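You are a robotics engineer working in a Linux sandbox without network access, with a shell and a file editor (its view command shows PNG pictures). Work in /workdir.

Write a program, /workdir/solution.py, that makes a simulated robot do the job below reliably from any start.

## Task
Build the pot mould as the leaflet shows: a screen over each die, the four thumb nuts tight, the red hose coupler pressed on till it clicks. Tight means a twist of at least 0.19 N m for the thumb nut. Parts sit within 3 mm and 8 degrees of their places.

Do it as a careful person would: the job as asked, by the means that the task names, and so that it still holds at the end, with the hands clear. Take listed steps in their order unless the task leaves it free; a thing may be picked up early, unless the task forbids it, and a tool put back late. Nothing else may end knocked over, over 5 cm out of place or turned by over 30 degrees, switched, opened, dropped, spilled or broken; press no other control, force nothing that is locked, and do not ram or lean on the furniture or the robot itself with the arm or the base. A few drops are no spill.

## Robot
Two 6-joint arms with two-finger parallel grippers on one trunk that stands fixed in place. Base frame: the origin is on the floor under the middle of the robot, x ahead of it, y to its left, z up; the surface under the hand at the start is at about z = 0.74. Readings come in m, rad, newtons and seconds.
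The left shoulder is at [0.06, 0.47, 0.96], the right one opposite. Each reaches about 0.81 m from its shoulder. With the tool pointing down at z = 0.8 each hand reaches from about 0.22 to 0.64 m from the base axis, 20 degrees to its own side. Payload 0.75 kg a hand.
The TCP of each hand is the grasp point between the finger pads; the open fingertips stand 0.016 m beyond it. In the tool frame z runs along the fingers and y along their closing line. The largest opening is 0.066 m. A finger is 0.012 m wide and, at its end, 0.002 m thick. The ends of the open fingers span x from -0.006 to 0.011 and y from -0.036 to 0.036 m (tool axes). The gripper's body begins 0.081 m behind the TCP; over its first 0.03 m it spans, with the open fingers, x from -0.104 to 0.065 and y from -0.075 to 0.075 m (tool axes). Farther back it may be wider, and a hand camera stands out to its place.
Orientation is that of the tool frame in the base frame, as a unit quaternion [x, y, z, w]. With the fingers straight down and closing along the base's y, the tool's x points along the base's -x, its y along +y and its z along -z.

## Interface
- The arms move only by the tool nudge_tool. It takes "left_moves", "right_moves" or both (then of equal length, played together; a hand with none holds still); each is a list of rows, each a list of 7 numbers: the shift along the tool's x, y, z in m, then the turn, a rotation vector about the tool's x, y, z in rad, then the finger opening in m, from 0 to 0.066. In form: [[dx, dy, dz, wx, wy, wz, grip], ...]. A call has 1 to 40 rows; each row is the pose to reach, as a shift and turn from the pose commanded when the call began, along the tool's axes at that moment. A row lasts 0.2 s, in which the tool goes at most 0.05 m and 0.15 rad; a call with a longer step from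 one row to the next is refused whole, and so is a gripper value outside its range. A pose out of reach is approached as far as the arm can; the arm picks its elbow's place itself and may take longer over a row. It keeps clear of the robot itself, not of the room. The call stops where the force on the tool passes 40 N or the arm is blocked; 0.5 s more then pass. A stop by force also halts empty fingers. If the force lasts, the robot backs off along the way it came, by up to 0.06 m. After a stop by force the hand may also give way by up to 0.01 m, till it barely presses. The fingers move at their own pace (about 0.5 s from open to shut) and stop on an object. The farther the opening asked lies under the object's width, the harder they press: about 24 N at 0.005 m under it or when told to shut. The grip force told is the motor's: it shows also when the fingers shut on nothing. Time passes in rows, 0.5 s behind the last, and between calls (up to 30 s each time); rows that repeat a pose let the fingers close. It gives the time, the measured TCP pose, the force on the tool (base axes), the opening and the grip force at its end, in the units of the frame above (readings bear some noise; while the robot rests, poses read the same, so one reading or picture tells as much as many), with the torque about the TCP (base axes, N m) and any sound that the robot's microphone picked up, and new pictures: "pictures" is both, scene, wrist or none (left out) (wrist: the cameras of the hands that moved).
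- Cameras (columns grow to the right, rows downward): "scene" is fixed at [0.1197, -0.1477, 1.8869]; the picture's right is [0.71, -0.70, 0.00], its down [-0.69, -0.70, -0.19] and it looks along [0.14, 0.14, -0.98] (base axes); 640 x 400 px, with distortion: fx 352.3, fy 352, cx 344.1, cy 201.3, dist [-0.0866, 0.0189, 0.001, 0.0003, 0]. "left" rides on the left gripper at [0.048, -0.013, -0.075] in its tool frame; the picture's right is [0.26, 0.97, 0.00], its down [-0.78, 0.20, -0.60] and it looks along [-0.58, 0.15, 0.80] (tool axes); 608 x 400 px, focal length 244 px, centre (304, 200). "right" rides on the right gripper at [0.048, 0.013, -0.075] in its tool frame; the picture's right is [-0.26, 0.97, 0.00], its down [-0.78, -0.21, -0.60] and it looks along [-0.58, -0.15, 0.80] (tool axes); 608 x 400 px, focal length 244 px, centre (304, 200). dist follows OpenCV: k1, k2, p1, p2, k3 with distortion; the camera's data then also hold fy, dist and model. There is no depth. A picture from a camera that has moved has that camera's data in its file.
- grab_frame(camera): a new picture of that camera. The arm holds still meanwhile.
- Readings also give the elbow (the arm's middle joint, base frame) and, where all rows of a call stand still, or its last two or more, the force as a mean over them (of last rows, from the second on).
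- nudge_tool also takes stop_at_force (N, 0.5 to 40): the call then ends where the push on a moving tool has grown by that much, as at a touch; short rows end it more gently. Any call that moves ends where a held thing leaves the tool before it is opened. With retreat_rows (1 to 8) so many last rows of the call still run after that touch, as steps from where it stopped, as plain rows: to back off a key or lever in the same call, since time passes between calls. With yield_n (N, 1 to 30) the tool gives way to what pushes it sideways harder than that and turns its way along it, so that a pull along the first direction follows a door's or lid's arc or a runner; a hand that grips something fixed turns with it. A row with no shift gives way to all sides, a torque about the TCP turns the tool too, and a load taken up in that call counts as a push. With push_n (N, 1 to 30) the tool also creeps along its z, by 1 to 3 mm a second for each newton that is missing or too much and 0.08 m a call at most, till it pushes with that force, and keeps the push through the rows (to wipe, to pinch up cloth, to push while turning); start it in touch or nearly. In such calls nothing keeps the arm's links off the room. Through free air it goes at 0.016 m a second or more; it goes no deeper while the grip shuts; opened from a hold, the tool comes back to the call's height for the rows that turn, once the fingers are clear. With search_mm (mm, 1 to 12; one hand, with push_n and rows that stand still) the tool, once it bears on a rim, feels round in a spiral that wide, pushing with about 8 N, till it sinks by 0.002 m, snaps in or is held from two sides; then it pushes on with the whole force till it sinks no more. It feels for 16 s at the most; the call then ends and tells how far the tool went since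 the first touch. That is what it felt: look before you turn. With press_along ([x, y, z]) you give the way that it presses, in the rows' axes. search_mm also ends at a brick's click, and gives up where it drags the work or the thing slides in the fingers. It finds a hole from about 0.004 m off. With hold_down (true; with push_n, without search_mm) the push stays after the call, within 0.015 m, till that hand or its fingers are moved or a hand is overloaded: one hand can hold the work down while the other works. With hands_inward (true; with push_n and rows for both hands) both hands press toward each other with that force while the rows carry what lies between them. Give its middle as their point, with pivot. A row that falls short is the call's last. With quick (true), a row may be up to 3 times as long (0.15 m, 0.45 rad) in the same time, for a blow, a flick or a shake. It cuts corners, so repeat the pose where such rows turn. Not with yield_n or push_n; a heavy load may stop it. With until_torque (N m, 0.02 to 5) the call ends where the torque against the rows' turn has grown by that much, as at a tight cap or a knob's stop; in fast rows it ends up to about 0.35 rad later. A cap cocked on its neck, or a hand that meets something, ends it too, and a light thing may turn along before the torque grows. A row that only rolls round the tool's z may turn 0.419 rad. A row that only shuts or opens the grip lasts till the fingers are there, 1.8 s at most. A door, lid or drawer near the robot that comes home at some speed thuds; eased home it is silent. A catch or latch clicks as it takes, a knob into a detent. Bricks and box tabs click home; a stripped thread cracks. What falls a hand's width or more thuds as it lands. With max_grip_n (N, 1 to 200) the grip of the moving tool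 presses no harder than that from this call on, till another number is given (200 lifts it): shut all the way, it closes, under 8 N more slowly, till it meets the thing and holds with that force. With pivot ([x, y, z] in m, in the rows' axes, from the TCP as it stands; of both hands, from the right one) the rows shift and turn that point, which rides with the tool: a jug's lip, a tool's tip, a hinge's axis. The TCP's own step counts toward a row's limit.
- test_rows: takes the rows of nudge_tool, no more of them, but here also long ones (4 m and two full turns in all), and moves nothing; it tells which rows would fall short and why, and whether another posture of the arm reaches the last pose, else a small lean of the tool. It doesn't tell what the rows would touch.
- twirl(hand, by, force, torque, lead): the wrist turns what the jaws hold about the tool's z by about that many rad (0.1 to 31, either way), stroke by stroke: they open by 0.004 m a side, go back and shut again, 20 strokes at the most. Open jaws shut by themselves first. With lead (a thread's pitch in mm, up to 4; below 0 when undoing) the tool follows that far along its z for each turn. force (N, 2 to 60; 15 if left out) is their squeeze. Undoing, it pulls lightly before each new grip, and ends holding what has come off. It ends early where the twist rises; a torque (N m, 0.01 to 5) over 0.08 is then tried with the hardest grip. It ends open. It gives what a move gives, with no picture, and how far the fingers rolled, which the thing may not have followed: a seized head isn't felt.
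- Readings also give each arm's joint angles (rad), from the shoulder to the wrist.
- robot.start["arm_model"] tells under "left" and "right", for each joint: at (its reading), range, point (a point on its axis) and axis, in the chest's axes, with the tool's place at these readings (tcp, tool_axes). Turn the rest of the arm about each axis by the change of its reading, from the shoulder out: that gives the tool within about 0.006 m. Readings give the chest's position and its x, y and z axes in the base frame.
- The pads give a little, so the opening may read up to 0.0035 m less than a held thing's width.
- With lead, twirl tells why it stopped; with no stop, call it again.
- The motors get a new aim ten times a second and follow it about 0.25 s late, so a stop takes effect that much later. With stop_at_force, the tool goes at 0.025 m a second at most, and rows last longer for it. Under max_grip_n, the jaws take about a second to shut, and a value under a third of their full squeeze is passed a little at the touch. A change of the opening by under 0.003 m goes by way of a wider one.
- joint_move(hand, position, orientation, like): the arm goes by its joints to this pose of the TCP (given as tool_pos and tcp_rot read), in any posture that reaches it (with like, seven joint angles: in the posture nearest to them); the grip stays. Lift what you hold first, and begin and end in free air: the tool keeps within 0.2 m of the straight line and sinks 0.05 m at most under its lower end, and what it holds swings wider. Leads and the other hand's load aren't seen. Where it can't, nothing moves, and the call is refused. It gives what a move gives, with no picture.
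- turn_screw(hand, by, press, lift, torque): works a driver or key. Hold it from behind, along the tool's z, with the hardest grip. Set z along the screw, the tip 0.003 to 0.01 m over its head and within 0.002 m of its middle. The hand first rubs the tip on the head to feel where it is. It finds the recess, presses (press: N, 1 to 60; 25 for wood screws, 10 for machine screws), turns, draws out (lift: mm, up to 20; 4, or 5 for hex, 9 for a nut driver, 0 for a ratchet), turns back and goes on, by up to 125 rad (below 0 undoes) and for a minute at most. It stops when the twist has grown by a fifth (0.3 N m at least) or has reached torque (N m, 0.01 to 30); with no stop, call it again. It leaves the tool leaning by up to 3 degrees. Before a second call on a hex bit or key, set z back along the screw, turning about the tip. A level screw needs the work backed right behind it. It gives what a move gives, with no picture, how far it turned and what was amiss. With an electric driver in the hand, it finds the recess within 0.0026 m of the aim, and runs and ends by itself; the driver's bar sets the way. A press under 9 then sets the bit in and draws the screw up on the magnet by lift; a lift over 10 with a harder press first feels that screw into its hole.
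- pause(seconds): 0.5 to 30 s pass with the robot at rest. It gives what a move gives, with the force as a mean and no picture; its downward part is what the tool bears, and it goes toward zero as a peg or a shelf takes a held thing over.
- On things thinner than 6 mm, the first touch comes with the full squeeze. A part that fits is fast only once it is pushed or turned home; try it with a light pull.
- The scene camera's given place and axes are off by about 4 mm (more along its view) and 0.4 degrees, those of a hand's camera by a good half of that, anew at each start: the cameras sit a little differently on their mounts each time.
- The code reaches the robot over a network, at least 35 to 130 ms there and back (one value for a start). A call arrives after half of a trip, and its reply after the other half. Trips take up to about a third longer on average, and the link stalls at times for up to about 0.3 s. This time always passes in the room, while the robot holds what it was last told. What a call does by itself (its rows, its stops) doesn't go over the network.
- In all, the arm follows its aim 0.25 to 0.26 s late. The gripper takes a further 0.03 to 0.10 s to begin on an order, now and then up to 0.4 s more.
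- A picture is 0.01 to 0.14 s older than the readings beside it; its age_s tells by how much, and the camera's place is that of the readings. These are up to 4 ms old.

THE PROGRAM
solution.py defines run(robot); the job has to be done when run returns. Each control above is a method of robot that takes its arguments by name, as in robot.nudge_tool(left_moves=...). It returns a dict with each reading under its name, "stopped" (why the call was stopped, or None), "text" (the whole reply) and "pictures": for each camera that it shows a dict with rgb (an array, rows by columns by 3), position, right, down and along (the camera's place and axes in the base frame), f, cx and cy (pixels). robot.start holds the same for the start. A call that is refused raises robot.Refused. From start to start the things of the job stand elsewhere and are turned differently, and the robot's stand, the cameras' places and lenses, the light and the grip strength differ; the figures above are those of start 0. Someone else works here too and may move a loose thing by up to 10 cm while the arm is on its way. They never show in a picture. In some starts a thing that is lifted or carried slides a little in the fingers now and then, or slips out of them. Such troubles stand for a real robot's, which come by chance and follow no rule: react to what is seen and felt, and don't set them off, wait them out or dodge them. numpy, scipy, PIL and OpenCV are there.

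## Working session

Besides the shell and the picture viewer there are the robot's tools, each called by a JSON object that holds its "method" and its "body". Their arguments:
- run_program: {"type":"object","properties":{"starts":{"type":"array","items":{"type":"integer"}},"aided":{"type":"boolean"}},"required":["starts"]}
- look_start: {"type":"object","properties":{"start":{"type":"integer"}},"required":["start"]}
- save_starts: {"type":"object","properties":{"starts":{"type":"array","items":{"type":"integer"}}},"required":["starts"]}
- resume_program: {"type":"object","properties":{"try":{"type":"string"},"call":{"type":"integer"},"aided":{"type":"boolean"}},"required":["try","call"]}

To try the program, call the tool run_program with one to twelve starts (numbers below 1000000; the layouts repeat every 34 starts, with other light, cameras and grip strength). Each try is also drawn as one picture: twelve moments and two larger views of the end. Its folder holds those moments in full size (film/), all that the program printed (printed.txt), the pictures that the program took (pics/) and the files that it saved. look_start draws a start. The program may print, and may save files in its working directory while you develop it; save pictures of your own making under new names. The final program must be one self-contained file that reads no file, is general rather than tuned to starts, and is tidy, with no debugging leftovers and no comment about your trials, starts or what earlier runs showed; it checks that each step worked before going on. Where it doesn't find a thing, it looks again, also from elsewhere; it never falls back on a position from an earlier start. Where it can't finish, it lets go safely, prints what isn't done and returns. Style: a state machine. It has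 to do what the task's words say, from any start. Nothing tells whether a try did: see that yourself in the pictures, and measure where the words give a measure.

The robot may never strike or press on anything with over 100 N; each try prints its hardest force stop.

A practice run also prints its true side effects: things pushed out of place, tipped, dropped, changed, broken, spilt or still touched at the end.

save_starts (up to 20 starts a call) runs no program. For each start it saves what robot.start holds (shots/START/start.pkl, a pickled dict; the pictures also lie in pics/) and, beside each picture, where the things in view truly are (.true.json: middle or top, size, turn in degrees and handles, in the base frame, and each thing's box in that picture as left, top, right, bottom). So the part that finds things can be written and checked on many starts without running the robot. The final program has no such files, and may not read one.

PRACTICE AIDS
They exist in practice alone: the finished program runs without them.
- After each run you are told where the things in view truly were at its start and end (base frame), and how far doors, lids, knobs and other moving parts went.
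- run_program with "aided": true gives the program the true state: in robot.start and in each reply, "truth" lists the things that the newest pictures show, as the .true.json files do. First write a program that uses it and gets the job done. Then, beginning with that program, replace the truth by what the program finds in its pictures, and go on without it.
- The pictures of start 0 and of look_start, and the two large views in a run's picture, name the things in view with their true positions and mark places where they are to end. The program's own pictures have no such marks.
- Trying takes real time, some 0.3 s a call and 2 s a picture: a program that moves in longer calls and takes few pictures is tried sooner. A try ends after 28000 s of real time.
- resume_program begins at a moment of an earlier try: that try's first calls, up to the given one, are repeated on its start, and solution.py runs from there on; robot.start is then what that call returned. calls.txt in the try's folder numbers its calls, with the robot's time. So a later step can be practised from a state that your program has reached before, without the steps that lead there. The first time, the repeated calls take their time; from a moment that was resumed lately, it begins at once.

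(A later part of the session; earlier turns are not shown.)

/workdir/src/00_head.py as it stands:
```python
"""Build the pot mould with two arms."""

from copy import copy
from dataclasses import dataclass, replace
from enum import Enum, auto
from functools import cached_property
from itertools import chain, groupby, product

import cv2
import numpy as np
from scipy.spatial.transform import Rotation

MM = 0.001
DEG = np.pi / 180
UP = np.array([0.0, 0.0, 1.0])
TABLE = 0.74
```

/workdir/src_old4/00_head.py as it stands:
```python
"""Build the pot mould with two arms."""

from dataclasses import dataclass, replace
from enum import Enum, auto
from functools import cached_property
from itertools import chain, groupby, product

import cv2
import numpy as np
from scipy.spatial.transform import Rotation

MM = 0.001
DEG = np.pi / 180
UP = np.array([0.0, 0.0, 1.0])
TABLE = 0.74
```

{"method": "run_program", "body": {"starts": [200,201,202,203,204,205,206,207,208,209,210,211], "aided": false}}

```text
start 200: the program ran to its end; ended at 2099 s after 1334 calls; force stops 0; side effects: none; picture: runs/026_start200/film.png
truly, at the start (base frame, m): round die middle [0.466, 0.261, 0.757], turned 74.0 degrees; round screen middle [0.64, -0.127, 0.758], turned -51.0 degrees; round die middle [0.55, 0.168, 0.757], turned 69.0 degrees; round screen middle [0.476, -0.523, 0.758], turned 91.0 degrees; round die middle [0.384, 0.118, 0.757], turned -28.0 degrees; round screen middle [0.388, -0.469, 0.758], turned 50.0 degrees; round-hole clamp bar middle [0.663, 0.386, 0.745], turned -15.0 degrees; square die middle [0.316, 0.369, 0.757], turned -96.0 degrees; square screen middle [0.322, -0.122, 0.758], turned 125.0 degrees; square die middle [0.409, 0.4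, 0.757], turned 81.0 degrees; square screen middle [0.321, -0.215, 0.758], turned 148.0 degrees; square die middle [0.635, 0.172, 0.757], turned -126.0 degrees; square screen middle [0.707, -0.28, 0.758], turned -105.0 degrees; square-hole clamp bar middle [0.536, -0.35, 0.745], turned -92.0 degrees; thumb nut middle [0.367, -0.054, 0.754], turned 117.0 degrees; thumb nut middle [0.313, 0.008, 0.754], turned -138.0 degrees
truly, at the end (base frame, m): round screen middle [0.527, 0.04, 0.79], turned -35.0 degrees; round screen middle [0.527, -0.02, 0.79], turned -149.0 degrees; round screen middle [0.527, -0.08, 0.79], turned 169.0 degrees; round-hole clamp bar middle [0.527, -0.019, 0.779], turned -90.0 degrees; square screen middle [0.463, -0.02, 0.79], turned 90.0 degrees; square screen middle [0.463, -0.08, 0.79], turned 180.0 degrees; square screen middle [0.463, 0.04, 0.79], turned 1.0 degrees; square-hole clamp bar middle [0.463, -0.02, 0.779], turned -90.0 degrees; thumb nut middle [0.527, 0.096, 0.798], turned 87.0 degrees; thumb nut middle [0.527, -0.136, 0.798], turned -115.0 degrees; thumb nut middle [0.463, 0.096, 0.798], turned -70.0 degrees; thumb nut middle [0.463, -0.136, 0.798], turned 158.0 degrees; hose coupler middle [0.589, -0.02, 0.787], turned 85.0 degrees
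The mould is built.

start 201: the program ran to its end; ended at 2116 s after 1463 calls; force stops 0; side effects: none; picture: runs/026_start201/film.png
truly, at the start (base frame, m): round die middle [0.623, 0.332, 0.757], turned 178.0 degrees; round screen middle [0.616, -0.1, 0.758], turned 99.0 degrees; round die middle [0.316, 0.179, 0.757], turned 135.0 degrees; round screen middle [0.443, -0.297, 0.758], turned 130.0 degrees; round die middle [0.318, 0.421, 0.757], turned 133.0 degrees; round screen middle [0.592, -0.358, 0.758], turned 77.0 degrees; round-hole clamp bar middle [0.62, 0.451, 0.745], turned 3.0 degrees; square die middle [0.5, 0.363, 0.757], turned 61.0 degrees; square screen middle [0.353, -0.166, 0.758], turned -60.0 degrees; square die middle [0.616, 0.182, 0.757], turned 86.0 degrees; square screen middle [0.475, -0.448, 0.758], turned 112.0 degrees; square die middle [0.431, 0.261, 0.757], turned -39.0 degrees; square screen middle [0.359, -0.45, 0.758], turned -123.0 degrees; square-hole clamp bar middle [0.643, -0.231, 0.745], turned -15.0 degrees; thumb nut middle [0.497, 0.294, 0.754], turned -115.0 degrees; thumb nut middle [0.442, 0.372, 0.754], turned -31.0 degrees
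truly, at the end (base frame, m): round screen middle [0.527, 0.02, 0.79], turned 68.0 degrees; round screen middle [0.526, 0.141, 0.79], turned -116.0 degrees; round screen middle [0.528, 0.08, 0.79], turned 180.0 degrees; round-hole clamp bar middle [0.528, 0.08, 0.779], turned -90.0 degrees; square screen middle [0.463, 0.081, 0.79], turned 0.0 degrees; square screen middle [0.464, 0.021, 0.79], turned -90.0 degrees; square screen middle [0.464, 0.141, 0.79], turned 0.0 degrees; square-hole clamp bar middle [0.464, 0.08, 0.779], turned 90.0 degrees; thumb nut middle [0.527, 0.196, 0.798], turned 6.0 degrees; thumb nut middle [0.463, 0.196, 0.798], turned 86.0 degrees; thumb nut middle [0.463, -0.036, 0.798], turned 67.0 degrees; thumb nut middle [0.527, -0.036, 0.798], turned 67.0 degrees; hose coupler middle [0.589, 0.08, 0.787], turned -172.0 degrees
grasp, round die: the left arm fell short: stopped in row 7 (left hand): the held thing left the tool; the commanded pose is now the measured one
carry, round die: the left arm fell short: stopped in row 9 (left hand): the held thing left the tool; the commanded pose is now the measured one
carry, round die: it has slipped out of the fingers
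The mould is built.

start 202: the program ran to its end; ended at 2096 s after 1344 calls; force stops 0; side effects: none; picture: runs/026_start202/film.png
truly, at the start (base frame, m): round die middle [0.394, 0.31, 0.757], turned 46.0 degrees; round screen middle [0.318, -0.107, 0.758], turned 120.0 degrees; round die middle [0.369, 0.01, 0.757], turned -85.0 degrees; round screen middle [0.357, -0.424, 0.758], turned -4.0 degrees; round die middle [0.61, 0.333, 0.757], turned -113.0 degrees; round screen middle [0.76, -0.346, 0.758], turned 57.0 degrees; round-hole clamp bar middle [0.537, 0.347, 0.745], turned -89.0 degrees; square die middle [0.29, 0.107, 0.757], turned 168.0 degrees; square screen middle [0.344, -0.194, 0.758], turned 96.0 degrees; square die middle [0.388, 0.439, 0.757], turned -50.0 degrees; square screen middle [0.309, -0.335, 0.758], turned -104.0 degrees; square die middle [0.351, 0.215, 0.757], turned -175.0 degrees; square screen middle [0.427, -0.272, 0.758], turned -176.0 degrees; square-hole clamp bar middle [0.516, -0.369, 0.745], turned -87.0 degrees; thumb nut middle [0.299, 0.346, 0.754], turned 176.0 degrees; thumb nut middle [0.37, 0.074, 0.754], turned 92.0 degrees
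truly, at the end (base frame, m): round screen middle [0.527, -0.019, 0.79], turned 146.0 degrees; round screen middle [0.526, -0.08, 0.79], turned 131.0 degrees; round screen middle [0.527, 0.041, 0.79], turned 102.0 degrees; round-hole clamp bar middle [0.527, -0.019, 0.779], turned -90.0 degrees; square screen middle [0.463, 0.04, 0.79], turned 90.0 degrees; square screen middle [0.463, -0.08, 0.79], turned 0.0 degrees; square screen middle [0.463, -0.02, 0.79], turned 180.0 degrees; square-hole clamp bar middle [0.462, -0.019, 0.779], turned -90.0 degrees; thumb nut middle [0.463, -0.136, 0.798], turned -8.0 degrees; thumb nut middle [0.527, -0.136, 0.798], turned 99.0 degrees; thumb nut middle [0.463, 0.096, 0.798], turned -69.0 degrees; thumb nut middle [0.527, 0.096, 0.798], turned 134.0 degrees; hose coupler middle [0.589, -0.02, 0.787], turned 127.0 degrees
grasp, round screen: it is not as it seemed from above
The mould is built.

start 203: the program ran to its end; ended at 1700 s after 1166 calls; force stops 0; side effects: none; picture: runs/026_start203/film.png
truly, at the start (base frame, m): round die middle [0.366, 0.231, 0.757], turned 106.0 degrees; round screen middle [0.597, -0.192, 0.758], turned -101.0 degrees; round die middle [0.373, 0.458, 0.757], turned 175.0 degrees; round screen middle [0.355, -0.189, 0.758], turned -80.0 degrees; round die middle [0.621, 0.228, 0.757], turned 165.0 degrees; round screen middle [0.33, -0.4, 0.758], turned -62.0 degrees; round-hole clamp bar middle [0.537, 0.31, 0.745], turned -94.0 degrees; square die middle [0.374, 0.312, 0.757], turned 177.0 degrees; square screen middle [0.467, -0.226, 0.758], turned -120.0 degrees; square die middle [0.422, 0.39, 0.757], turned -116.0 degrees; square screen middle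 [0.42, -0.559, 0.758], turned -75.0 degrees; square die middle [0.316, -0.096, 0.757], turned -35.0 degrees; square screen middle [0.424, -0.313, 0.758], turned 79.0 degrees; square-hole clamp bar middle [0.58, -0.37, 0.745], turned -100.0 degrees; thumb nut middle [0.58, -0.087, 0.754], turned -80.0 degrees; thumb nut middle [0.312, -0.033, 0.754], turned -160.0 degrees
truly, at the end (base frame, m): round screen middle [0.528, -0.02, 0.79], turned -56.0 degrees; round screen middle [0.527, 0.04, 0.79], turned -125.0 degrees; round screen middle [0.527, -0.081, 0.79], turned -121.0 degrees; round-hole clamp bar middle [0.527, -0.02, 0.779], turned -90.0 degrees; square screen middle [0.464, -0.02, 0.79], turned 0.0 degrees; square screen middle [0.463, 0.04, 0.79], turned 90.0 degrees; square screen middle [0.463, -0.08, 0.79], turned -90.0 degrees; square-hole clamp bar middle [0.463, -0.02, 0.779], turned -90.0 degrees; thumb nut middle [0.58, -0.087, 0.754], turned -80.0 degrees; thumb nut middle [0.527, 0.096, 0.798], turned -88.0 degrees; thumb nut middle [0.463, 0.096, 0.798], turned 84.0 degrees; thumb nut middle [0.527, -0.136, 0.799], turned -83.0 degrees; hose coupler middle [0.35, -0.272, 0.762], turned -152.0 degrees
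carry, square screen: the right arm fell short: stopped in row 12 (right hand): the held thing left the tool; the commanded pose is now the measured one
grasp, thumb nut: the fingers do not get round it
grasp, thumb nut: the fingers do not get round it
grasp, thumb nut: it is not as it seemed from above
grasp, thumb nut: the fingers do not get round it
grasp, thumb nut: the fingers do not get round it
grasp, thumb nut: it is not as it seemed from above
grasp, thumb nut: the fingers do not get round it
grasp, thumb nut: the fingers do not get round it
grasp, thumb nut: it is not as it seemed from above
grasp, thumb nut: the fingers do not get round it
grasp, thumb nut: the fingers do not get round it
Not done: thumb nut, thumb nut, thumb nut, thumb nut, hose coupler

start 204: the program ran to its end; ended at 1051 s after 666 calls; force stops 0; side effects: none; picture: runs/026_start204/film.png
truly, at the start (base frame, m): round die middle [0.597, 0.214, 0.757], turned -51.0 degrees; round screen middle [0.287, -0.46, 0.758], turned -173.0 degrees; round die middle [0.383, 0.383, 0.757], turned 14.0 degrees; round screen middle [0.456, -0.393, 0.758], turned -97.0 degrees; round die middle [0.273, 0.328, 0.757], turned -56.0 degrees; round screen middle [0.369, -0.38, 0.758], turned 140.0 degrees; round-hole clamp bar middle [0.595, 0.442, 0.745], turned -138.0 degrees; square die middle [0.473, 0.249, 0.757], turned -3.0 degrees; square screen middle [0.356, -0.195, 0.758], turned 74.0 degrees; square die middle [0.348, 0.555, 0.757], turned -160.0 degrees; square screen middle [0.276, -0.222, 0.758], turned -72.0 degrees; square die middle [0.405, 0.266, 0.757], turned 105.0 degrees; square screen middle [0.276, -0.365, 0.758], turned -99.0 degrees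; square-hole clamp bar middle [0.575, -0.225, 0.745], turned -69.0 degrees; thumb nut middle [0.33, 0.239, 0.754], turned -40.0 degrees; thumb nut middle [0.335, 0.06, 0.754], turned 40.0 degrees
truly, at the end (base frame, m): round screen middle [0.477, 0.09, 0.79], turned -24.0 degrees; round screen middle [0.478, 0.03, 0.79], turned -111.0 degrees; round screen middle [0.478, -0.029, 0.79], turned -97.0 degrees; round-hole clamp bar middle [0.477, 0.03, 0.779], turned 90.0 degrees; square screen middle [0.413, -0.03, 0.79], turned -180.0 degrees; square screen middle [0.413, 0.03, 0.79], turned -90.0 degrees; square screen middle [0.414, 0.09, 0.79], turned 90.0 degrees; square-hole clamp bar middle [0.575, -0.225, 0.745], turned -69.0 degrees; thumb nut middle [0.33, 0.239, 0.754], turned -40.0 degrees; thumb nut middle [0.335, 0.06, 0.754], turned 40.0 degrees; thumb nut middle [0.328, -0.069, 0.754], turned 63.0 degrees; thumb nut middle [0.572, 0.086, 0.754], turned 32.0 degrees; hose coupler middle [0.266, 0.006, 0.762], turned -53.0 degrees
carry, square die: it has slipped out of the fingers
grasp, round-hole bar: it is not as it seemed from above
align, round-hole bar: the left arm fell short: stopped in row 2 (left hand): the held thing left the tool; the commanded pose is now the measured one
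carry, round-hole bar: it is not in the hand as it was
carry, round-hole bar: it is not in the hand as it was
carry, round-hole bar: it is not in the hand as it was
put_back, round-hole bar: the left arm fell short: stopped in row 6 (left hand): the held thing left the tool; the commanded pose is now the measured one
search, round-hole bar: a bar is not to be seen
search, round-hole bar: a bar is not to be seen
Not done: round-hole bar, square-hole bar, thumb nut, thumb nut, thumb nut, thumb nut, hose coupler

start 205: the program ran to its end; ended at 2001 s after 1332 calls; force stops 0; side effects: none; picture: runs/026_start205/film.png
truly, at the start (base frame, m): round die middle [0.5, 0.42, 0.757], turned 117.0 degrees; round screen middle [0.374, -0.286, 0.758], turned -129.0 degrees; round die middle [0.523, 0.322, 0.757], turned 167.0 degrees; round screen middle [0.626, -0.334, 0.758], turned 55.0 degrees; round die middle [0.495, 0.19, 0.757], turned -19.0 degrees; round screen middle [0.417, -0.557, 0.758], turned -159.0 degrees; round-hole clamp bar middle [0.626, 0.29, 0.745], turned 73.0 degrees; square die middle [0.326, 0.159, 0.757], turned -12.0 degrees; square screen middle [0.32, -0.033, 0.758], turned -157.0 degrees; square die middle [0.402, 0.226, 0.757], turned 63.0 degrees; square screen middle [0.454, -0.423, 0.758], turned -65.0 degrees; square die middle [0.632, 0.021, 0.757], turned -47.0 degrees; square screen middle [0.354, -0.418, 0.758], turned -129.0 degrees; square-hole clamp bar middle [0.544, -0.351, 0.745], turned -89.0 degrees; thumb nut middle [0.409, -0.101, 0.754], turned 112.0 degrees; thumb nut middle [0.305, 0.044, 0.754], turned 35.0 degrees
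truly, at the end (base frame, m): round screen middle [0.527, -0.079, 0.79], turned -54.0 degrees; round screen middle [0.528, -0.02, 0.79], turned 115.0 degrees; round screen middle [0.526, 0.04, 0.79], turned -23.0 degrees; round-hole clamp bar middle [0.526, -0.019, 0.779], turned 90.0 degrees; square screen middle [0.463, -0.02, 0.79], turned -90.0 degrees; square screen middle [0.462, 0.04, 0.79], turned 90.0 degrees; square screen middle [0.463, -0.08, 0.79], turned -90.0 degrees; square-hole clamp bar middle [0.462, -0.019, 0.779], turned -90.0 degrees; thumb nut middle [0.527, -0.136, 0.798], turned -153.0 degrees; thumb nut middle [0.527, 0.096, 0.798], turned -46.0 degrees; thumb nut middle [0.463, 0.096, 0.798], turned 72.0 degrees; thumb nut middle [0.463, -0.136, 0.798], turned -7.0 degrees; hose coupler middle [0.589, -0.02, 0.787], turned 73.0 degrees
grasp, square die: it is not as it seemed from above
The mould is built.

start 206: the program ran to its end; ended at 1952 s after 1331 calls; force stops 0; side effects: none; picture: runs/026_start206/film.png
truly, at the start (base frame, m): round die middle [0.328, 0.224, 0.757], turned -15.0 degrees; round screen middle [0.663, 0.072, 0.758], turned 78.0 degrees; round die middle [0.364, 0.453, 0.757], turned 67.0 degrees; round screen middle [0.375, 0.011, 0.758], turned 114.0 degrees; round die middle [0.404, 0.237, 0.757], turned -28.0 degrees; round screen middle [0.45, -0.312, 0.758], turned 126.0 degrees; round-hole clamp bar middle [0.654, 0.407, 0.745], turned -168.0 degrees; square die middle [0.369, 0.57, 0.757], turned -124.0 degrees; square screen middle [0.438, -0.225, 0.758], turned -166.0 degrees; square die middle [0.345, 0.321, 0.757], turned -52.0 degrees; square screen middle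 [0.35, -0.177, 0.758], turned -95.0 degrees; square die middle [0.588, 0.307, 0.757], turned -157.0 degrees; square screen middle [0.353, -0.272, 0.758], turned 6.0 degrees; square-hole clamp bar middle [0.585, -0.263, 0.745], turned 116.0 degrees; thumb nut middle [0.518, 0.297, 0.754], turned -11.0 degrees; thumb nut middle [0.44, -0.114, 0.754], turned -91.0 degrees
truly, at the end (base frame, m): round screen middle [0.527, 0.08, 0.79], turned 98.0 degrees; round screen middle [0.527, 0.02, 0.79], turned 84.0 degrees; round screen middle [0.527, 0.14, 0.79], turned 141.0 degrees; round-hole clamp bar middle [0.528, 0.08, 0.779], turned 90.0 degrees; square screen middle [0.464, 0.02, 0.79], turned -179.0 degrees; square screen middle [0.464, 0.08, 0.79], turned 0.0 degrees; square screen middle [0.463, 0.14, 0.79], turned 90.0 degrees; square-hole clamp bar middle [0.464, 0.08, 0.779], turned -90.0 degrees; thumb nut middle [0.463, 0.196, 0.798], turned 3.0 degrees; thumb nut middle [0.527, -0.036, 0.798], turned 123.0 degrees; thumb nut middle [0.527, 0.196, 0.798], turned 87.0 degrees; thumb nut middle [0.463, -0.036, 0.798], turned -99.0 degrees; hose coupler middle [0.589, 0.08, 0.787], turned -57.0 degrees
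grasp, round screen: it is not as it seemed from above
The mould is built.

start 207: the program ran to its end; ended at 2103 s after 1301 calls; force stops 0; side effects: none; picture: runs/026_start207/film.png
truly, at the start (base frame, m): round die middle [0.373, 0.092, 0.757], turned -51.0 degrees; round screen middle [0.481, -0.217, 0.758], turned -153.0 degrees; round die middle [0.444, 0.326, 0.757], turned -83.0 degrees; round screen middle [0.374, -0.313, 0.758], turned 87.0 degrees; round die middle [0.307, 0.5, 0.757], turned 60.0 degrees; round screen middle [0.372, -0.401, 0.758], turned 139.0 degrees; round-hole clamp bar middle [0.559, 0.38, 0.745], turned -84.0 degrees; square die middle [0.385, 0.184, 0.757], turned -108.0 degrees; square screen middle [0.335, -0.232, 0.758], turned -64.0 degrees; square die middle [0.419, 0.562, 0.757], turned -116.0 degrees; square screen middle [0.376, -0.027, 0.758], turned -177.0 degrees; square die middle [0.378, 0.438, 0.757], turned -167.0 degrees; square screen middle [0.374, -0.138, 0.758], turned -104.0 degrees; square-hole clamp bar middle [0.606, -0.263, 0.745], turned 94.0 degrees; thumb nut middle [0.325, 0.383, 0.754], turned -141.0 degrees; thumb nut middle [0.637, 0.313, 0.754], turned 6.0 degrees
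truly, at the end (base frame, m): round screen middle [0.527, -0.03, 0.79], turned -86.0 degrees; round screen middle [0.527, 0.029, 0.79], turned 178.0 degrees; round screen middle [0.528, 0.09, 0.79], turned -159.0 degrees; round-hole clamp bar middle [0.527, 0.03, 0.779], turned -90.0 degrees; square screen middle [0.463, 0.089, 0.79], turned 90.0 degrees; square screen middle [0.464, -0.031, 0.79], turned -180.0 degrees; square screen middle [0.463, 0.029, 0.79], turned 0.0 degrees; square-hole clamp bar middle [0.464, 0.029, 0.779], turned 90.0 degrees; thumb nut middle [0.463, 0.146, 0.798], turned -62.0 degrees; thumb nut middle [0.527, 0.146, 0.798], turned 10.0 degrees; thumb nut middle [0.463, -0.086, 0.798], turned -86.0 degrees; thumb nut middle [0.527, -0.086, 0.798], turned 98.0 degrees; hose coupler middle [0.589, 0.03, 0.787], turned 105.0 degrees
The mould is built.

start 208: the program ran to its end; ended at 2060 s after 1418 calls; force stops 0; side effects: none; picture: runs/026_start208/film.png
truly, at the start (base frame, m): round die middle [0.345, 0.45, 0.757], turned -120.0 degrees; round screen middle [0.644, -0.455, 0.758], turned 52.0 degrees; round die middle [0.464, 0.236, 0.757], turned 81.0 degrees; round screen middle [0.443, -0.439, 0.758], turned -84.0 degrees; round die middle [0.368, 0.305, 0.757], turned 53.0 degrees; round screen middle [0.55, -0.52, 0.758], turned -34.0 degrees; round-hole clamp bar middle [0.614, 0.325, 0.745], turned -126.0 degrees; square die middle [0.332, 0.167, 0.757], turned -143.0 degrees; square screen middle [0.511, -0.337, 0.758], turned 141.0 degrees; square die middle [0.38, -0.066, 0.757], turned 26.0 degrees; square screen middle [0.328, -0.343, 0.758], turned -16.0 degrees; square die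 middle [0.311, -0.181, 0.757], turned 81.0 degrees; square screen middle [0.399, -0.558, 0.758], turned 147.0 degrees; square-hole clamp bar middle [0.621, -0.25, 0.745], turned 104.0 degrees; thumb nut middle [0.38, 0.064, 0.754], turned -154.0 degrees; thumb nut middle [0.582, 0.098, 0.754], turned 119.0 degrees
truly, at the end (base frame, m): round screen middle [0.526, -0.01, 0.79], turned 129.0 degrees; round screen middle [0.527, -0.13, 0.79], turned -129.0 degrees; round screen middle [0.527, -0.069, 0.79], turned -19.0 degrees; round-hole clamp bar middle [0.526, -0.07, 0.779], turned 90.0 degrees; square screen middle [0.463, -0.01, 0.79], turned 180.0 degrees; square screen middle [0.462, -0.13, 0.79], turned 90.0 degrees; square screen middle [0.463, -0.07, 0.79], turned -90.0 degrees; square-hole clamp bar middle [0.462, -0.07, 0.779], turned 90.0 degrees; thumb nut middle [0.463, 0.046, 0.798], turned -180.0 degrees; thumb nut middle [0.527, 0.046, 0.798], turned 47.0 degrees; thumb nut middle [0.463, -0.186, 0.798], turned 11.0 degrees; thumb nut middle [0.527, -0.186, 0.798], turned -34.0 degrees; hose coupler middle [0.589, -0.07, 0.787], turned -178.0 degrees
carry, round die: the left arm fell short: stopped in row 8 (left hand): the held thing left the tool; the commanded pose is now the measured one
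grasp, square screen: the right arm fell short: stopped in row 7 (right hand): the held thing left the tool; the commanded pose is now the measured one
carry, square-hole bar: the right arm fell short: stopped in row 1 (right hand): the held thing left the tool; the commanded pose is now the measured one
The mould is built.

start 209: the program ran to its end; ended at 2213 s after 1381 calls; force stops 0; side effects: none; picture: runs/026_start209/film.png
truly, at the start (base frame, m): round die middle [0.615, 0.233, 0.757], turned 129.0 degrees; round screen middle [0.418, -0.174, 0.758], turned -19.0 degrees; round die middle [0.367, 0.408, 0.757], turned -71.0 degrees; round screen middle [0.331, -0.157, 0.758], turned -85.0 degrees; round die middle [0.363, 0.506, 0.757], turned -159.0 degrees; round screen middle [0.472, -0.438, 0.758], turned 104.0 degrees; round-hole clamp bar middle [0.522, 0.345, 0.745], turned -89.0 degrees; square die middle [0.475, 0.524, 0.757], turned 115.0 degrees; square screen middle [0.353, -0.493, 0.758], turned 180.0 degrees; square die middle [0.392, 0.238, 0.757], turned -147.0 degrees; square screen middle [0.335, -0.262, 0.758], turned -156.0 degrees; square die middle [0.313, 0.26, 0.757], turned 76.0 degrees; square screen middle [0.388, -0.353, 0.758], turned 7.0 degrees; square-hole clamp bar middle [0.6, -0.389, 0.745], turned 115.0 degrees; thumb nut middle [0.305, 0.352, 0.754], turned -148.0 degrees; thumb nut middle [0.412, -0.095, 0.754], turned -167.0 degrees
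truly, at the end (base frame, m): round screen middle [0.528, -0.03, 0.79], turned 41.0 degrees; round screen middle [0.526, 0.03, 0.79], turned -85.0 degrees; round screen middle [0.527, 0.09, 0.79], turned 161.0 degrees; round-hole clamp bar middle [0.528, 0.03, 0.779], turned -90.0 degrees; square screen middle [0.463, 0.091, 0.79], turned -180.0 degrees; square screen middle [0.463, -0.031, 0.79], turned 90.0 degrees; square screen middle [0.463, 0.029, 0.79], turned 0.0 degrees; square-hole clamp bar middle [0.464, 0.03, 0.779], turned -90.0 degrees; thumb nut middle [0.463, 0.146, 0.798], turned -4.0 degrees; thumb nut middle [0.527, -0.086, 0.798], turned 150.0 degrees; thumb nut middle [0.527, 0.146, 0.798], turned 34.0 degrees; thumb nut middle [0.463, -0.086, 0.797], turned 171.0 degrees; hose coupler middle [0.589, 0.03, 0.787], turned -19.0 degrees
grasp, round die: it is not as it seemed from above
The mould is built.

start 210: the program ran to its end; ended at 2252 s after 1494 calls; force stops 0; side effects: none; picture: runs/026_start210/film.png
truly, at the start (base frame, m): round die middle [0.326, -0.083, 0.757], turned 118.0 degrees; round screen middle [0.651, -0.442, 0.758], turned -71.0 degrees; round die middle [0.548, 0.123, 0.757], turned -9.0 degrees; round screen middle [0.421, -0.44, 0.758], turned 72.0 degrees; round die middle [0.343, 0.055, 0.757], turned -32.0 degrees; round screen middle [0.347, -0.519, 0.758], turned -170.0 degrees; round-hole clamp bar middle [0.66, 0.343, 0.745], turned 105.0 degrees; square die middle [0.396, 0.404, 0.757], turned -29.0 degrees; square screen middle [0.633, -0.269, 0.758], turned 158.0 degrees; square die middle [0.533, 0.22, 0.757], turned -165.0 degrees; square screen middle [0.45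, -0.584, 0.758], turned -17.0 degrees; square die middle [0.453, 0.306, 0.757], turned 140.0 degrees; square screen middle [0.437, -0.355, 0.758], turned 78.0 degrees; square-hole clamp bar middle [0.519, -0.395, 0.745], turned 88.0 degrees; thumb nut middle [0.389, 0.234, 0.754], turned 148.0 degrees; thumb nut middle [0.619, 0.011, 0.754], turned 133.0 degrees
truly, at the end (base frame, m): round screen middle [0.527, -0.01, 0.79], turned -13.0 degrees; round screen middle [0.527, -0.071, 0.79], turned 162.0 degrees; round screen middle [0.528, -0.129, 0.79], turned 175.0 degrees; round-hole clamp bar middle [0.526, -0.07, 0.779], turned 90.0 degrees; square screen middle [0.462, -0.01, 0.79], turned -90.0 degrees; square screen middle [0.463, -0.13, 0.79], turned 0.0 degrees; square screen middle [0.462, -0.07, 0.79], turned 90.0 degrees; square-hole clamp bar middle [0.462, -0.069, 0.779], turned 90.0 degrees; thumb nut middle [0.463, 0.046, 0.798], turned 130.0 degrees; thumb nut middle [0.527, 0.046, 0.798], turned -55.0 degrees; thumb nut middle [0.527, -0.186, 0.798], turned 92.0 degrees; thumb nut middle [0.463, -0.186, 0.798], turned 0.0 degrees; hose coupler middle [0.589, -0.07, 0.787], turned 144.0 degrees
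The mould is built.

start 211: the program ran to its end; ended at 1925 s after 1225 calls; force stops 0; side effects: none; picture: runs/026_start211/film.png
truly, at the start (base frame, m): round die middle [0.52, 0.206, 0.757], turned 89.0 degrees; round screen middle [0.506, -0.282, 0.758], turned 124.0 degrees; round die middle [0.499, 0.273, 0.757], turned -91.0 degrees; round screen middle [0.41, -0.332, 0.758], turned -120.0 degrees; round die middle [0.321, 0.299, 0.757], turned 112.0 degrees; round screen middle [0.279, -0.553, 0.758], turned -126.0 degrees; round-hole clamp bar middle [0.504, 0.433, 0.745], turned 27.0 degrees; square die middle [0.605, -0.013, 0.757], turned 54.0 degrees; square screen middle [0.285, -0.45, 0.758], turned 128.0 degrees; square die middle [0.337, 0.454, 0.757], turned -166.0 degrees; square screen middle [0.3, -0.253, 0.758], turned -60.0 degrees; square die middle [0.301, 0.383, 0.757], turned -145.0 degrees; square screen middle [0.39, -0.489, 0.758], turned 169.0 degrees; square-hole clamp bar middle [0.601, -0.396, 0.745], turned 5.0 degrees; thumb nut middle [0.393, 0.213, 0.754], turned -138.0 degrees; thumb nut middle [0.348, 0.148, 0.754], turned -61.0 degrees
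truly, at the end (base frame, m): round screen middle [0.477, -0.02, 0.79], turned 109.0 degrees; round screen middle [0.477, 0.041, 0.79], turned -165.0 degrees; round screen middle [0.477, -0.08, 0.79], turned -157.0 degrees; round-hole clamp bar middle [0.477, -0.02, 0.779], turned -90.0 degrees; square screen middle [0.414, -0.079, 0.79], turned 180.0 degrees; square screen middle [0.414, 0.04, 0.79], turned -90.0 degrees; square screen middle [0.414, -0.019, 0.79], turned -90.0 degrees; square-hole clamp bar middle [0.414, -0.02, 0.779], turned 90.0 degrees; thumb nut middle [0.413, -0.136, 0.798], turned -153.0 degrees; thumb nut middle [0.413, 0.096, 0.798], turned -117.0 degrees; thumb nut middle [0.477, -0.136, 0.798], turned -61.0 degrees; thumb nut middle [0.477, 0.096, 0.798], turned 103.0 degrees; hose coupler middle [0.539, -0.02, 0.787], turned 128.0 degrees
The mould is built.
```

View /workdir/runs/026_start203/film.png

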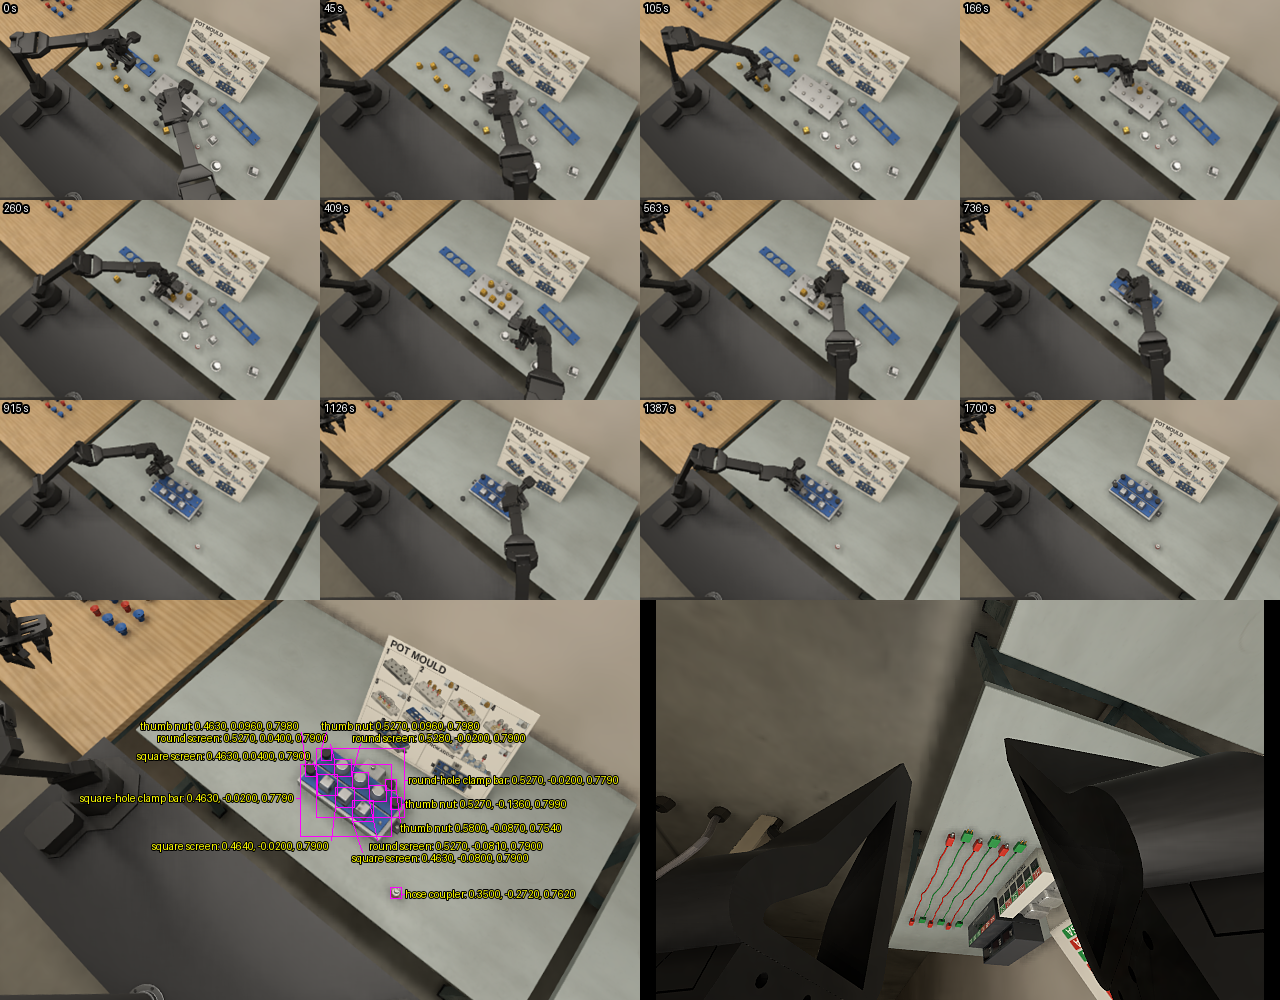

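```bash
cd /workdir; ls runs/026_start203 runs/026_start203/film; ls runs/026_start203/pics | tail -60 | tr '\n' ' '; tail -40 runs/026_start203/calls.txt | cut -c1-220; cat dev/show.py
```

```text
runs/026_start203:
calls.txt
film
film.png
pics
printed.txt
solution.py

runs/026_start203/film:
00_0s.png
01_45s.png
02_105s.png
03_166s.png
04_260s.png
05_409s.png
06_563s.png
07_736s.png
08_915s.png
09_1126s.png
10_1387s.png
11_1700s.png
758_left.json 758_left.png 770_left.json 770_left.png 781_left.json 781_left.png 793_left.json 793_left.png 796_left.json 796_left.png 801_right.json 801_right.png 805_right.json 805_right.png 812_right.json 812_right.png 815_right.json 815_right.png 821_right.json 821_right.png 832_right.json 832_right.png 841_right.json 841_right.png 850_right.json 850_right.png 860_right.json 860_right.png 869_right.json 869_right.png 878_right.json 878_right.png 889_right.json 889_right.png 898_right.json 898_right.png 907_right.json 907_right.png 916_right.json 916_right.png 919_right.json 919_right.png 922_right.json 922_right.png 928_right.json 928_right.png 938_right.json 938_right.png 941_right.json 941_right.png 946_right.json 946_right.png 966_left.json 966_left.png 977_left.json 977_left.png 988_left.json 988_left.png 997_left.json 997_left.png 1127 1646.4 s pause
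1128 1646.5 s grab_frame
1129 1648.8 s pause
1130 1650.2 s nudge_tool
1131 1653.8 s nudge_tool
1132 1654.9 s pause
1133 1655.0 s grab_frame
1134 1661.9 s nudge_tool
1135 1663.0 s pause
1136 1663.1 s grab_frame
1137 1665.1 s nudge_tool
1138 1666.9 s nudge_tool
1139 1667.7 s nudge_tool
1140 1668.8 s pause
1141 1668.9 s grab_frame
1142 1669.8 s nudge_tool
1143 1671.0 s nudge_tool
1144 1671.9 s nudge_tool
1145 1672.7 s nudge_tool
1146 1673.5 s nudge_tool
1147 1674.6 s pause
1148 1676.2 s nudge_tool
1149 1678.2 s nudge_tool
1150 1679.7 s nudge_tool
1151 1680.5 s nudge_tool
1152 1681.6 s pause
1153 1681.7 s grab_frame
1154 1682.7 s nudge_tool
1155 1684.5 s nudge_tool
1156 1685.5 s nudge_tool
1157 1686.4 s nudge_tool
1158 1687.5 s pause
1159 1687.6 s grab_frame
1160 1688.5 s nudge_tool
1161 1689.7 s nudge_tool
1162 1690.5 s nudge_tool
1163 1691.3 s nudge_tool
1164 1692.2 s nudge_tool
1165 1693.8 s nudge_tool
1166 1699.6 s nudge_tool
import sys,cv2,numpy as np
# usage: show.py out cols scale rot files...
out,cols,sc,rot=sys.argv[1],int(sys.argv[2]),float(sys.argv[3]),int(sys.argv[4])
ims=[]
for f in sys.argv[5:]:
    im=cv2.imread(f)
    if rot: im=im[::-1,::-1]
    im=cv2.resize(im,None,fx=sc,fy=sc,interpolation=cv2.INTER_CUBIC if sc>1 else cv2.INTER_AREA)
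    cv2.putText(im,f.split('/')[-1][:-4],(5,16),0,0.55,(0,255,255),1)
    ims.append(im)
h=max(i.shape[0] for i in ims);w=max(i.shape[1] for i in ims)
ims=[np.pad(i,((0,h-i.shape[0]),(0,w-i.shape[1]),(0,0))) for i in ims]
while len(ims)%cols: ims.append(ims[0]*0)
cv2.imwrite(out,np.vstack([np.hstack(ims[i:i+cols]) for i in range(0,len(ims),cols)]))
```

```bash
cd /workdir && ls runs/026_start203/pics/*.png | sed 's/.*\///' | sort -n | tail -50 | tr '\n' ' '; P=runs/026_start203/pics; python3 dev/show.py tmp/a.png 3 0.8 0 $P/941_right.png $P/946_right.png $P/1133_right.png $P/1141_right.png $P/1153_right.png $P/1159_right.png; cat $P/1159_right.json; cat dev/t_plan.py; cat dev/replay.py
```

```text
850_right.png 860_right.png 869_right.png 878_right.png 889_right.png 898_right.png 907_right.png 916_right.png 919_right.png 922_right.png 928_right.png 938_right.png 941_right.png 946_right.png 966_left.png 977_left.png 988_left.png 997_left.png 1006_left.png 1018_left.png 1028_left.png 1037_left.png 1047_left.png 1056_left.png 1059_left.png 1064_right.png 1069_right.png 1079_right.png 1084_right.png 1097_right.png 1103_right.png 1108_right.png 1111_right.png 1115_right.png 1127_right.png 1132_right.png 1141_right.png 1145_right.png 1150_right.png 1153_right.png 1158_right.png 1167_right.png 1172_right.png 1186_right.png 1191_right.png 1196_right.png 1199_right.png 1204_right.png 1216_right.png 1222_right.png import pickle,sys,time,glob,os
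os.chdir('/workdir/tmp')
for f in ['../src/00_head.py','../dev/debug.py']+sorted(glob.glob('../src/[1-8]*.py')):exec(open(f).read())
L=pickle.load(open('layouts.pkl','rb'))
class R:pass
def world(n):
    r=R();r.start=pickle.load(open(f'../shots/{n}/start.pkl','rb'));w=World(r)
    w.plate=w.add(Sighting(BASE,L[n][0],1))
    for name,x,y,yaw in L[n][1]:
        k=[k for k in KINDS if k.name==name.replace(' clamp','').replace('red ','')]
        if k:w.add(Sighting(k[0],pose((x,y,TABLE),rot_z(yaw*DEG)),1))
        else:print('?',name)
    w.leaflet=find_leaflet(Picture(r.start['pictures']['scene']),w.plate.frame);w.mark_table();return w
if __name__=='__main__':
  for n in map(int,sys.argv[1:]):
    w=world(n);out=[];t0=time.time()
    for step in leaflet_steps():
        while step:
            slot=max(step,key=lambda s:min(norm(w.seat(s)[:3,3]-a.shoulder) for a in w.arms))
            c=[t for t in w.loose() if t.kind is slot.kind]
            if not c:
                t=w.add(Sighting(slot.kind,pose(),1));s=Planner(w,t).spare_slots(slot.kind,w.arms,w.plate.place,1);t.frame=w.seat(s[0]);c=[t];out.append('?')
            p=cheapest(Planner(w,t).plan(slot,True) for t in c)
            if p.arm is None:out.append('%s:NONE'%slot.kind.name);t=c[0];p.slot=slot;p.thing=t
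            else:
                pi=apply(p.grip.tool,PINCH)*1e3
                if p.cost-2.5*p.slot.spare>2.5 or slot.kind.family=='bar':out.append('%s%s:%s%.1f/t%.0f%s'%('RELAY-' if p.slot.spare else '',slot.kind.name[0]+slot.kind.family,p.arm.side[0],p.cost,hand_angles(p.grip.tool)[1]/DEG,'/o%.0f/w%.0f'%(abs(pi[1]),p.grip.width*1e3) if slot.kind.family in('bar','coupler') else ''))
            p.thing.frame=w.seat(p.slot)
            if not p.slot.spare:p.thing.slot=slot;step.remove(slot)
    print(n,w.plate.place[:2],'%.0fs'%(time.time()-t0),*out,flush=True)
"""replay.py RUN START: helpers to restore a job and replay looks on saved pictures"""
import pickle,sys,time,glob,os,json,re
from PIL import Image
os.chdir('/workdir/tmp')
for f in ['../src/00_head.py','../dev/debug.py']+sorted(glob.glob('../src/[1-9]*.py')):exec(open(f).read())
_LOG=sys.stdout;Thing.lead=0.;Thing.strayed=False
class Replay:
    Refused=KeyError
    def __init__(s,run,start,call):
        s.d=d=f'../runs/{run}_start{start}/'
        calls=[int(l.split()[0]) for l in open(d+'calls.txt') if 'grab_frame' in l]
        s.pics=dict(zip(calls,sorted([p for p in glob.glob(d+'pics/*.png') if '/000_' not in p],key=lambda p:int(os.path.basename(p).split('_')[0]))))
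        cp=[p for p in sorted(glob.glob(d+'job*.pkl')) if int(p[-8:-4])<=call][-1]
        s.job=restore(s,cp);s.w=s.job.world
        for a in s.w.arms:a.wait=lambda:None
    def grab_frame(s,camera):
        p=s.pics[s.call];D=json.load(open(p[:-3]+'json'));D['rgb']=np.array(Image.open(p).convert('RGB'));return {'pictures':{camera:D}}
    def at(s,call):
        s.call=call;_T['calls']=call
        f=glob.glob(s.d+'v%04d_*.pkl'%call)[0];V=pickle.load(open(f,'rb'));_T['truth']=V[4]
        if f[-5]=='s':return s.w.scene
        a=s.w.arms[f[-5]=='r'];a.errors[-6:]=0;a.joints=a.solve(V[0]@inverse(a.mount));a.opening=V[2];return a
    def looks(s,a=0,b=9999):
        return [c for c in sorted(int(os.path.basename(p)[1:5]) for p in glob.glob(s.d+'v*.pkl')) if a<=c<=b][ WARN:0@0.021] global loadsave.cpp:275 findDecoder imread_('runs/026_start203/pics/1133_right.png'): can't open/read file: check file path/integrity
Traceback (most recent call last):
  File "/workdir/dev/show.py", line 8, in <module>
    im=cv2.resize(im,None,fx=sc,fy=sc,interpolation=cv2.INTER_CUBIC if sc>1 else cv2.INTER_AREA)
cv2.error: OpenCV(4.12.0) /io/opencv/modules/imgproc/src/resize.cpp:4208: error: (-215:Assertion failed) !ssize.empty() in function 'resize'

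cat: runs/026_start203/pics/1159_right.json: No such file or directory
```

```bash
cd /workdir && P=runs/026_start203/pics; python3 dev/show.py tmp/a.png 3 0.8 0 $P/1069_right.png $P/1084_right.png $P/1103_right.png $P/1115_right.png $P/1132_right.png $P/1145_right.png $P/1158_right.png $P/1172_right.png $P/1222_right.png; cat $P/1222_right.json
```

```text
{"position": [0.5054, -0.0704, 0.8551], "right": [0.3148, 0.9338, 0.17], "down": [0.4817, -0.3115, 0.8191], "along": [0.8179, -0.176, -0.5478], "f": 244.5, "cx": 304.0, "cy": 200.0, "age_s": 0.018}
```

View /workdir/tmp/a.png

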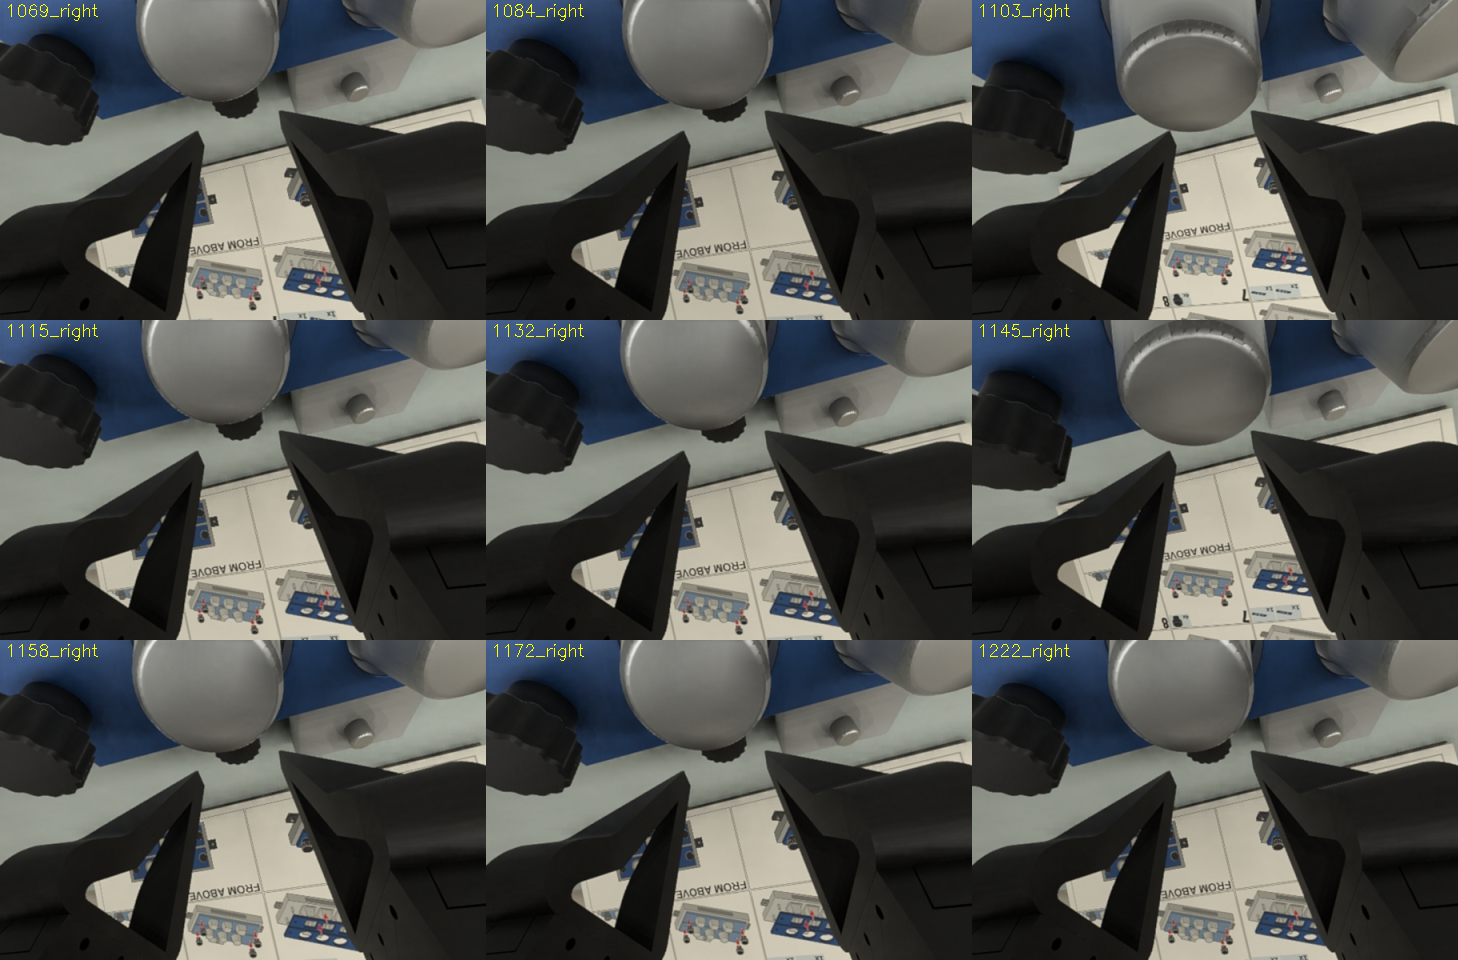

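```bash
cd /workdir && cat > dev/pics.py <<'E'
import sys,glob,os
d=f'/workdir/runs/{sys.argv[1]}_start{sys.argv[2]}/'
calls=[(int(l.split()[0]),l.split()[1]) for l in open(d+'calls.txt') if 'grab_frame' in l]
P=sorted([p for p in glob.glob(d+'pics/*.png') if '/000_' not in p],key=lambda p:int(os.path.basename(p).split('_')[0]))
for (c,t),p in zip(calls,P):
    if int(sys.argv[3])<=c<=int(sys.argv[4]): print(*((c,t) if len(sys.argv)>5 else ()),p)
E
python3 dev/pics.py 026 204 480 700 v | sed 's/\/workdir.*\///' | tr '\n' ';'
```

```text
481 633.5 526_right.png;485 636.8 530_right.png;497 649.3 543_right.png;502 663.1 548_left.png;506 667.8 552_left.png;511 676.5 557_left.png;514 684.6 561_left.png;519 690.5 566_left.png;528 700.4 575_left.png;531 708.1 578_left.png;535 711.2 582_left.png;540 716.8 587_left.png;544 720.8 592_left.png;548 724.8 596_left.png;559 738.6 607_left.png;562 745.8 610_left.png;565 758.1 614_left.png;567 770.5 616_scene.png;570 784.1 619_left.png;573 795.3 622_left.png;576 806.9 625_left.png;579 815.2 629_left.png;582 829.8 632_left.png;585 833.4 635_left.png;588 837.0 638_left.png;591 844.4 641_left.png;594 852.5 644_left.png;598 863.8 649_right.png;601 867.4 652_right.png;604 871.0 655_right.png;607 874.4 658_right.png;610 878.0 661_right.png;614 886.3 665_right.png;617 898.9 668_right.png;620 912.7 672_right.png;622 922.8 674_scene.png;625 938.6 677_left.png;628 951.5 680_left.png;631 969.7 683_left.png;634 978.1 687_left.png;637 992.1 690_left.png;640 995.7 693_left.png;643 999.3 696_left.png;646 1007.0 699_left.png;649 1014.8 702_left.png;653 1026.1 706_right.png;656 1029.8 710_right.png;659 1033.4 713_right.png;662 1036.6 716_right.png;665 1040.2 719_right.png;
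```

```bash
cd /workdir && python3 dev/show.py tmp/a.png 3 0.8 1 $(python3 dev/pics.py 026 204 506 565); sed -n 520,560p runs/026_start204/calls.txt | cut -c1-200 | tr '\n' ';'
```

```text
520 691.5 s nudge_tool;521 692.8 s nudge_tool;522 693.6 s nudge_tool;523 694.5 s nudge_tool;524 695.4 s nudge_tool;525 696.9 s nudge_tool;526 699.0 s nudge_tool;527 700.1 s pause;528 700.4 s grab_frame;529 706.8 s nudge_tool;530 707.9 s pause;531 708.1 s grab_frame;532 709.1 s nudge_tool;533 709.9 s nudge_tool;534 711.0 s pause;535 711.2 s grab_frame;536 712.9 s nudge_tool;537 714.0 s pause;538 715.5 s nudge_tool;539 716.6 s pause;540 716.8 s grab_frame;541 718.0 s pause;542 719.5 s nudge_tool;543 720.6 s pause;544 720.8 s grab_frame;545 722.1 s pause;546 723.5 s nudge_tool;547 724.7 s pause;548 724.8 s grab_frame;549 726.1 s pause;550 727.6 s nudge_tool;551 729.0 s nudge_tool;552 729.9 s joint_move;553 731.6 s nudge_tool;554 732.7 s pause;555 733.8 s nudge_tool;556 734.6 s joint_move;557 737.3 s nudge_tool;558 738.5 s pause;559 738.6 s grab_frame;560 744.3 s nudge_tool;
```

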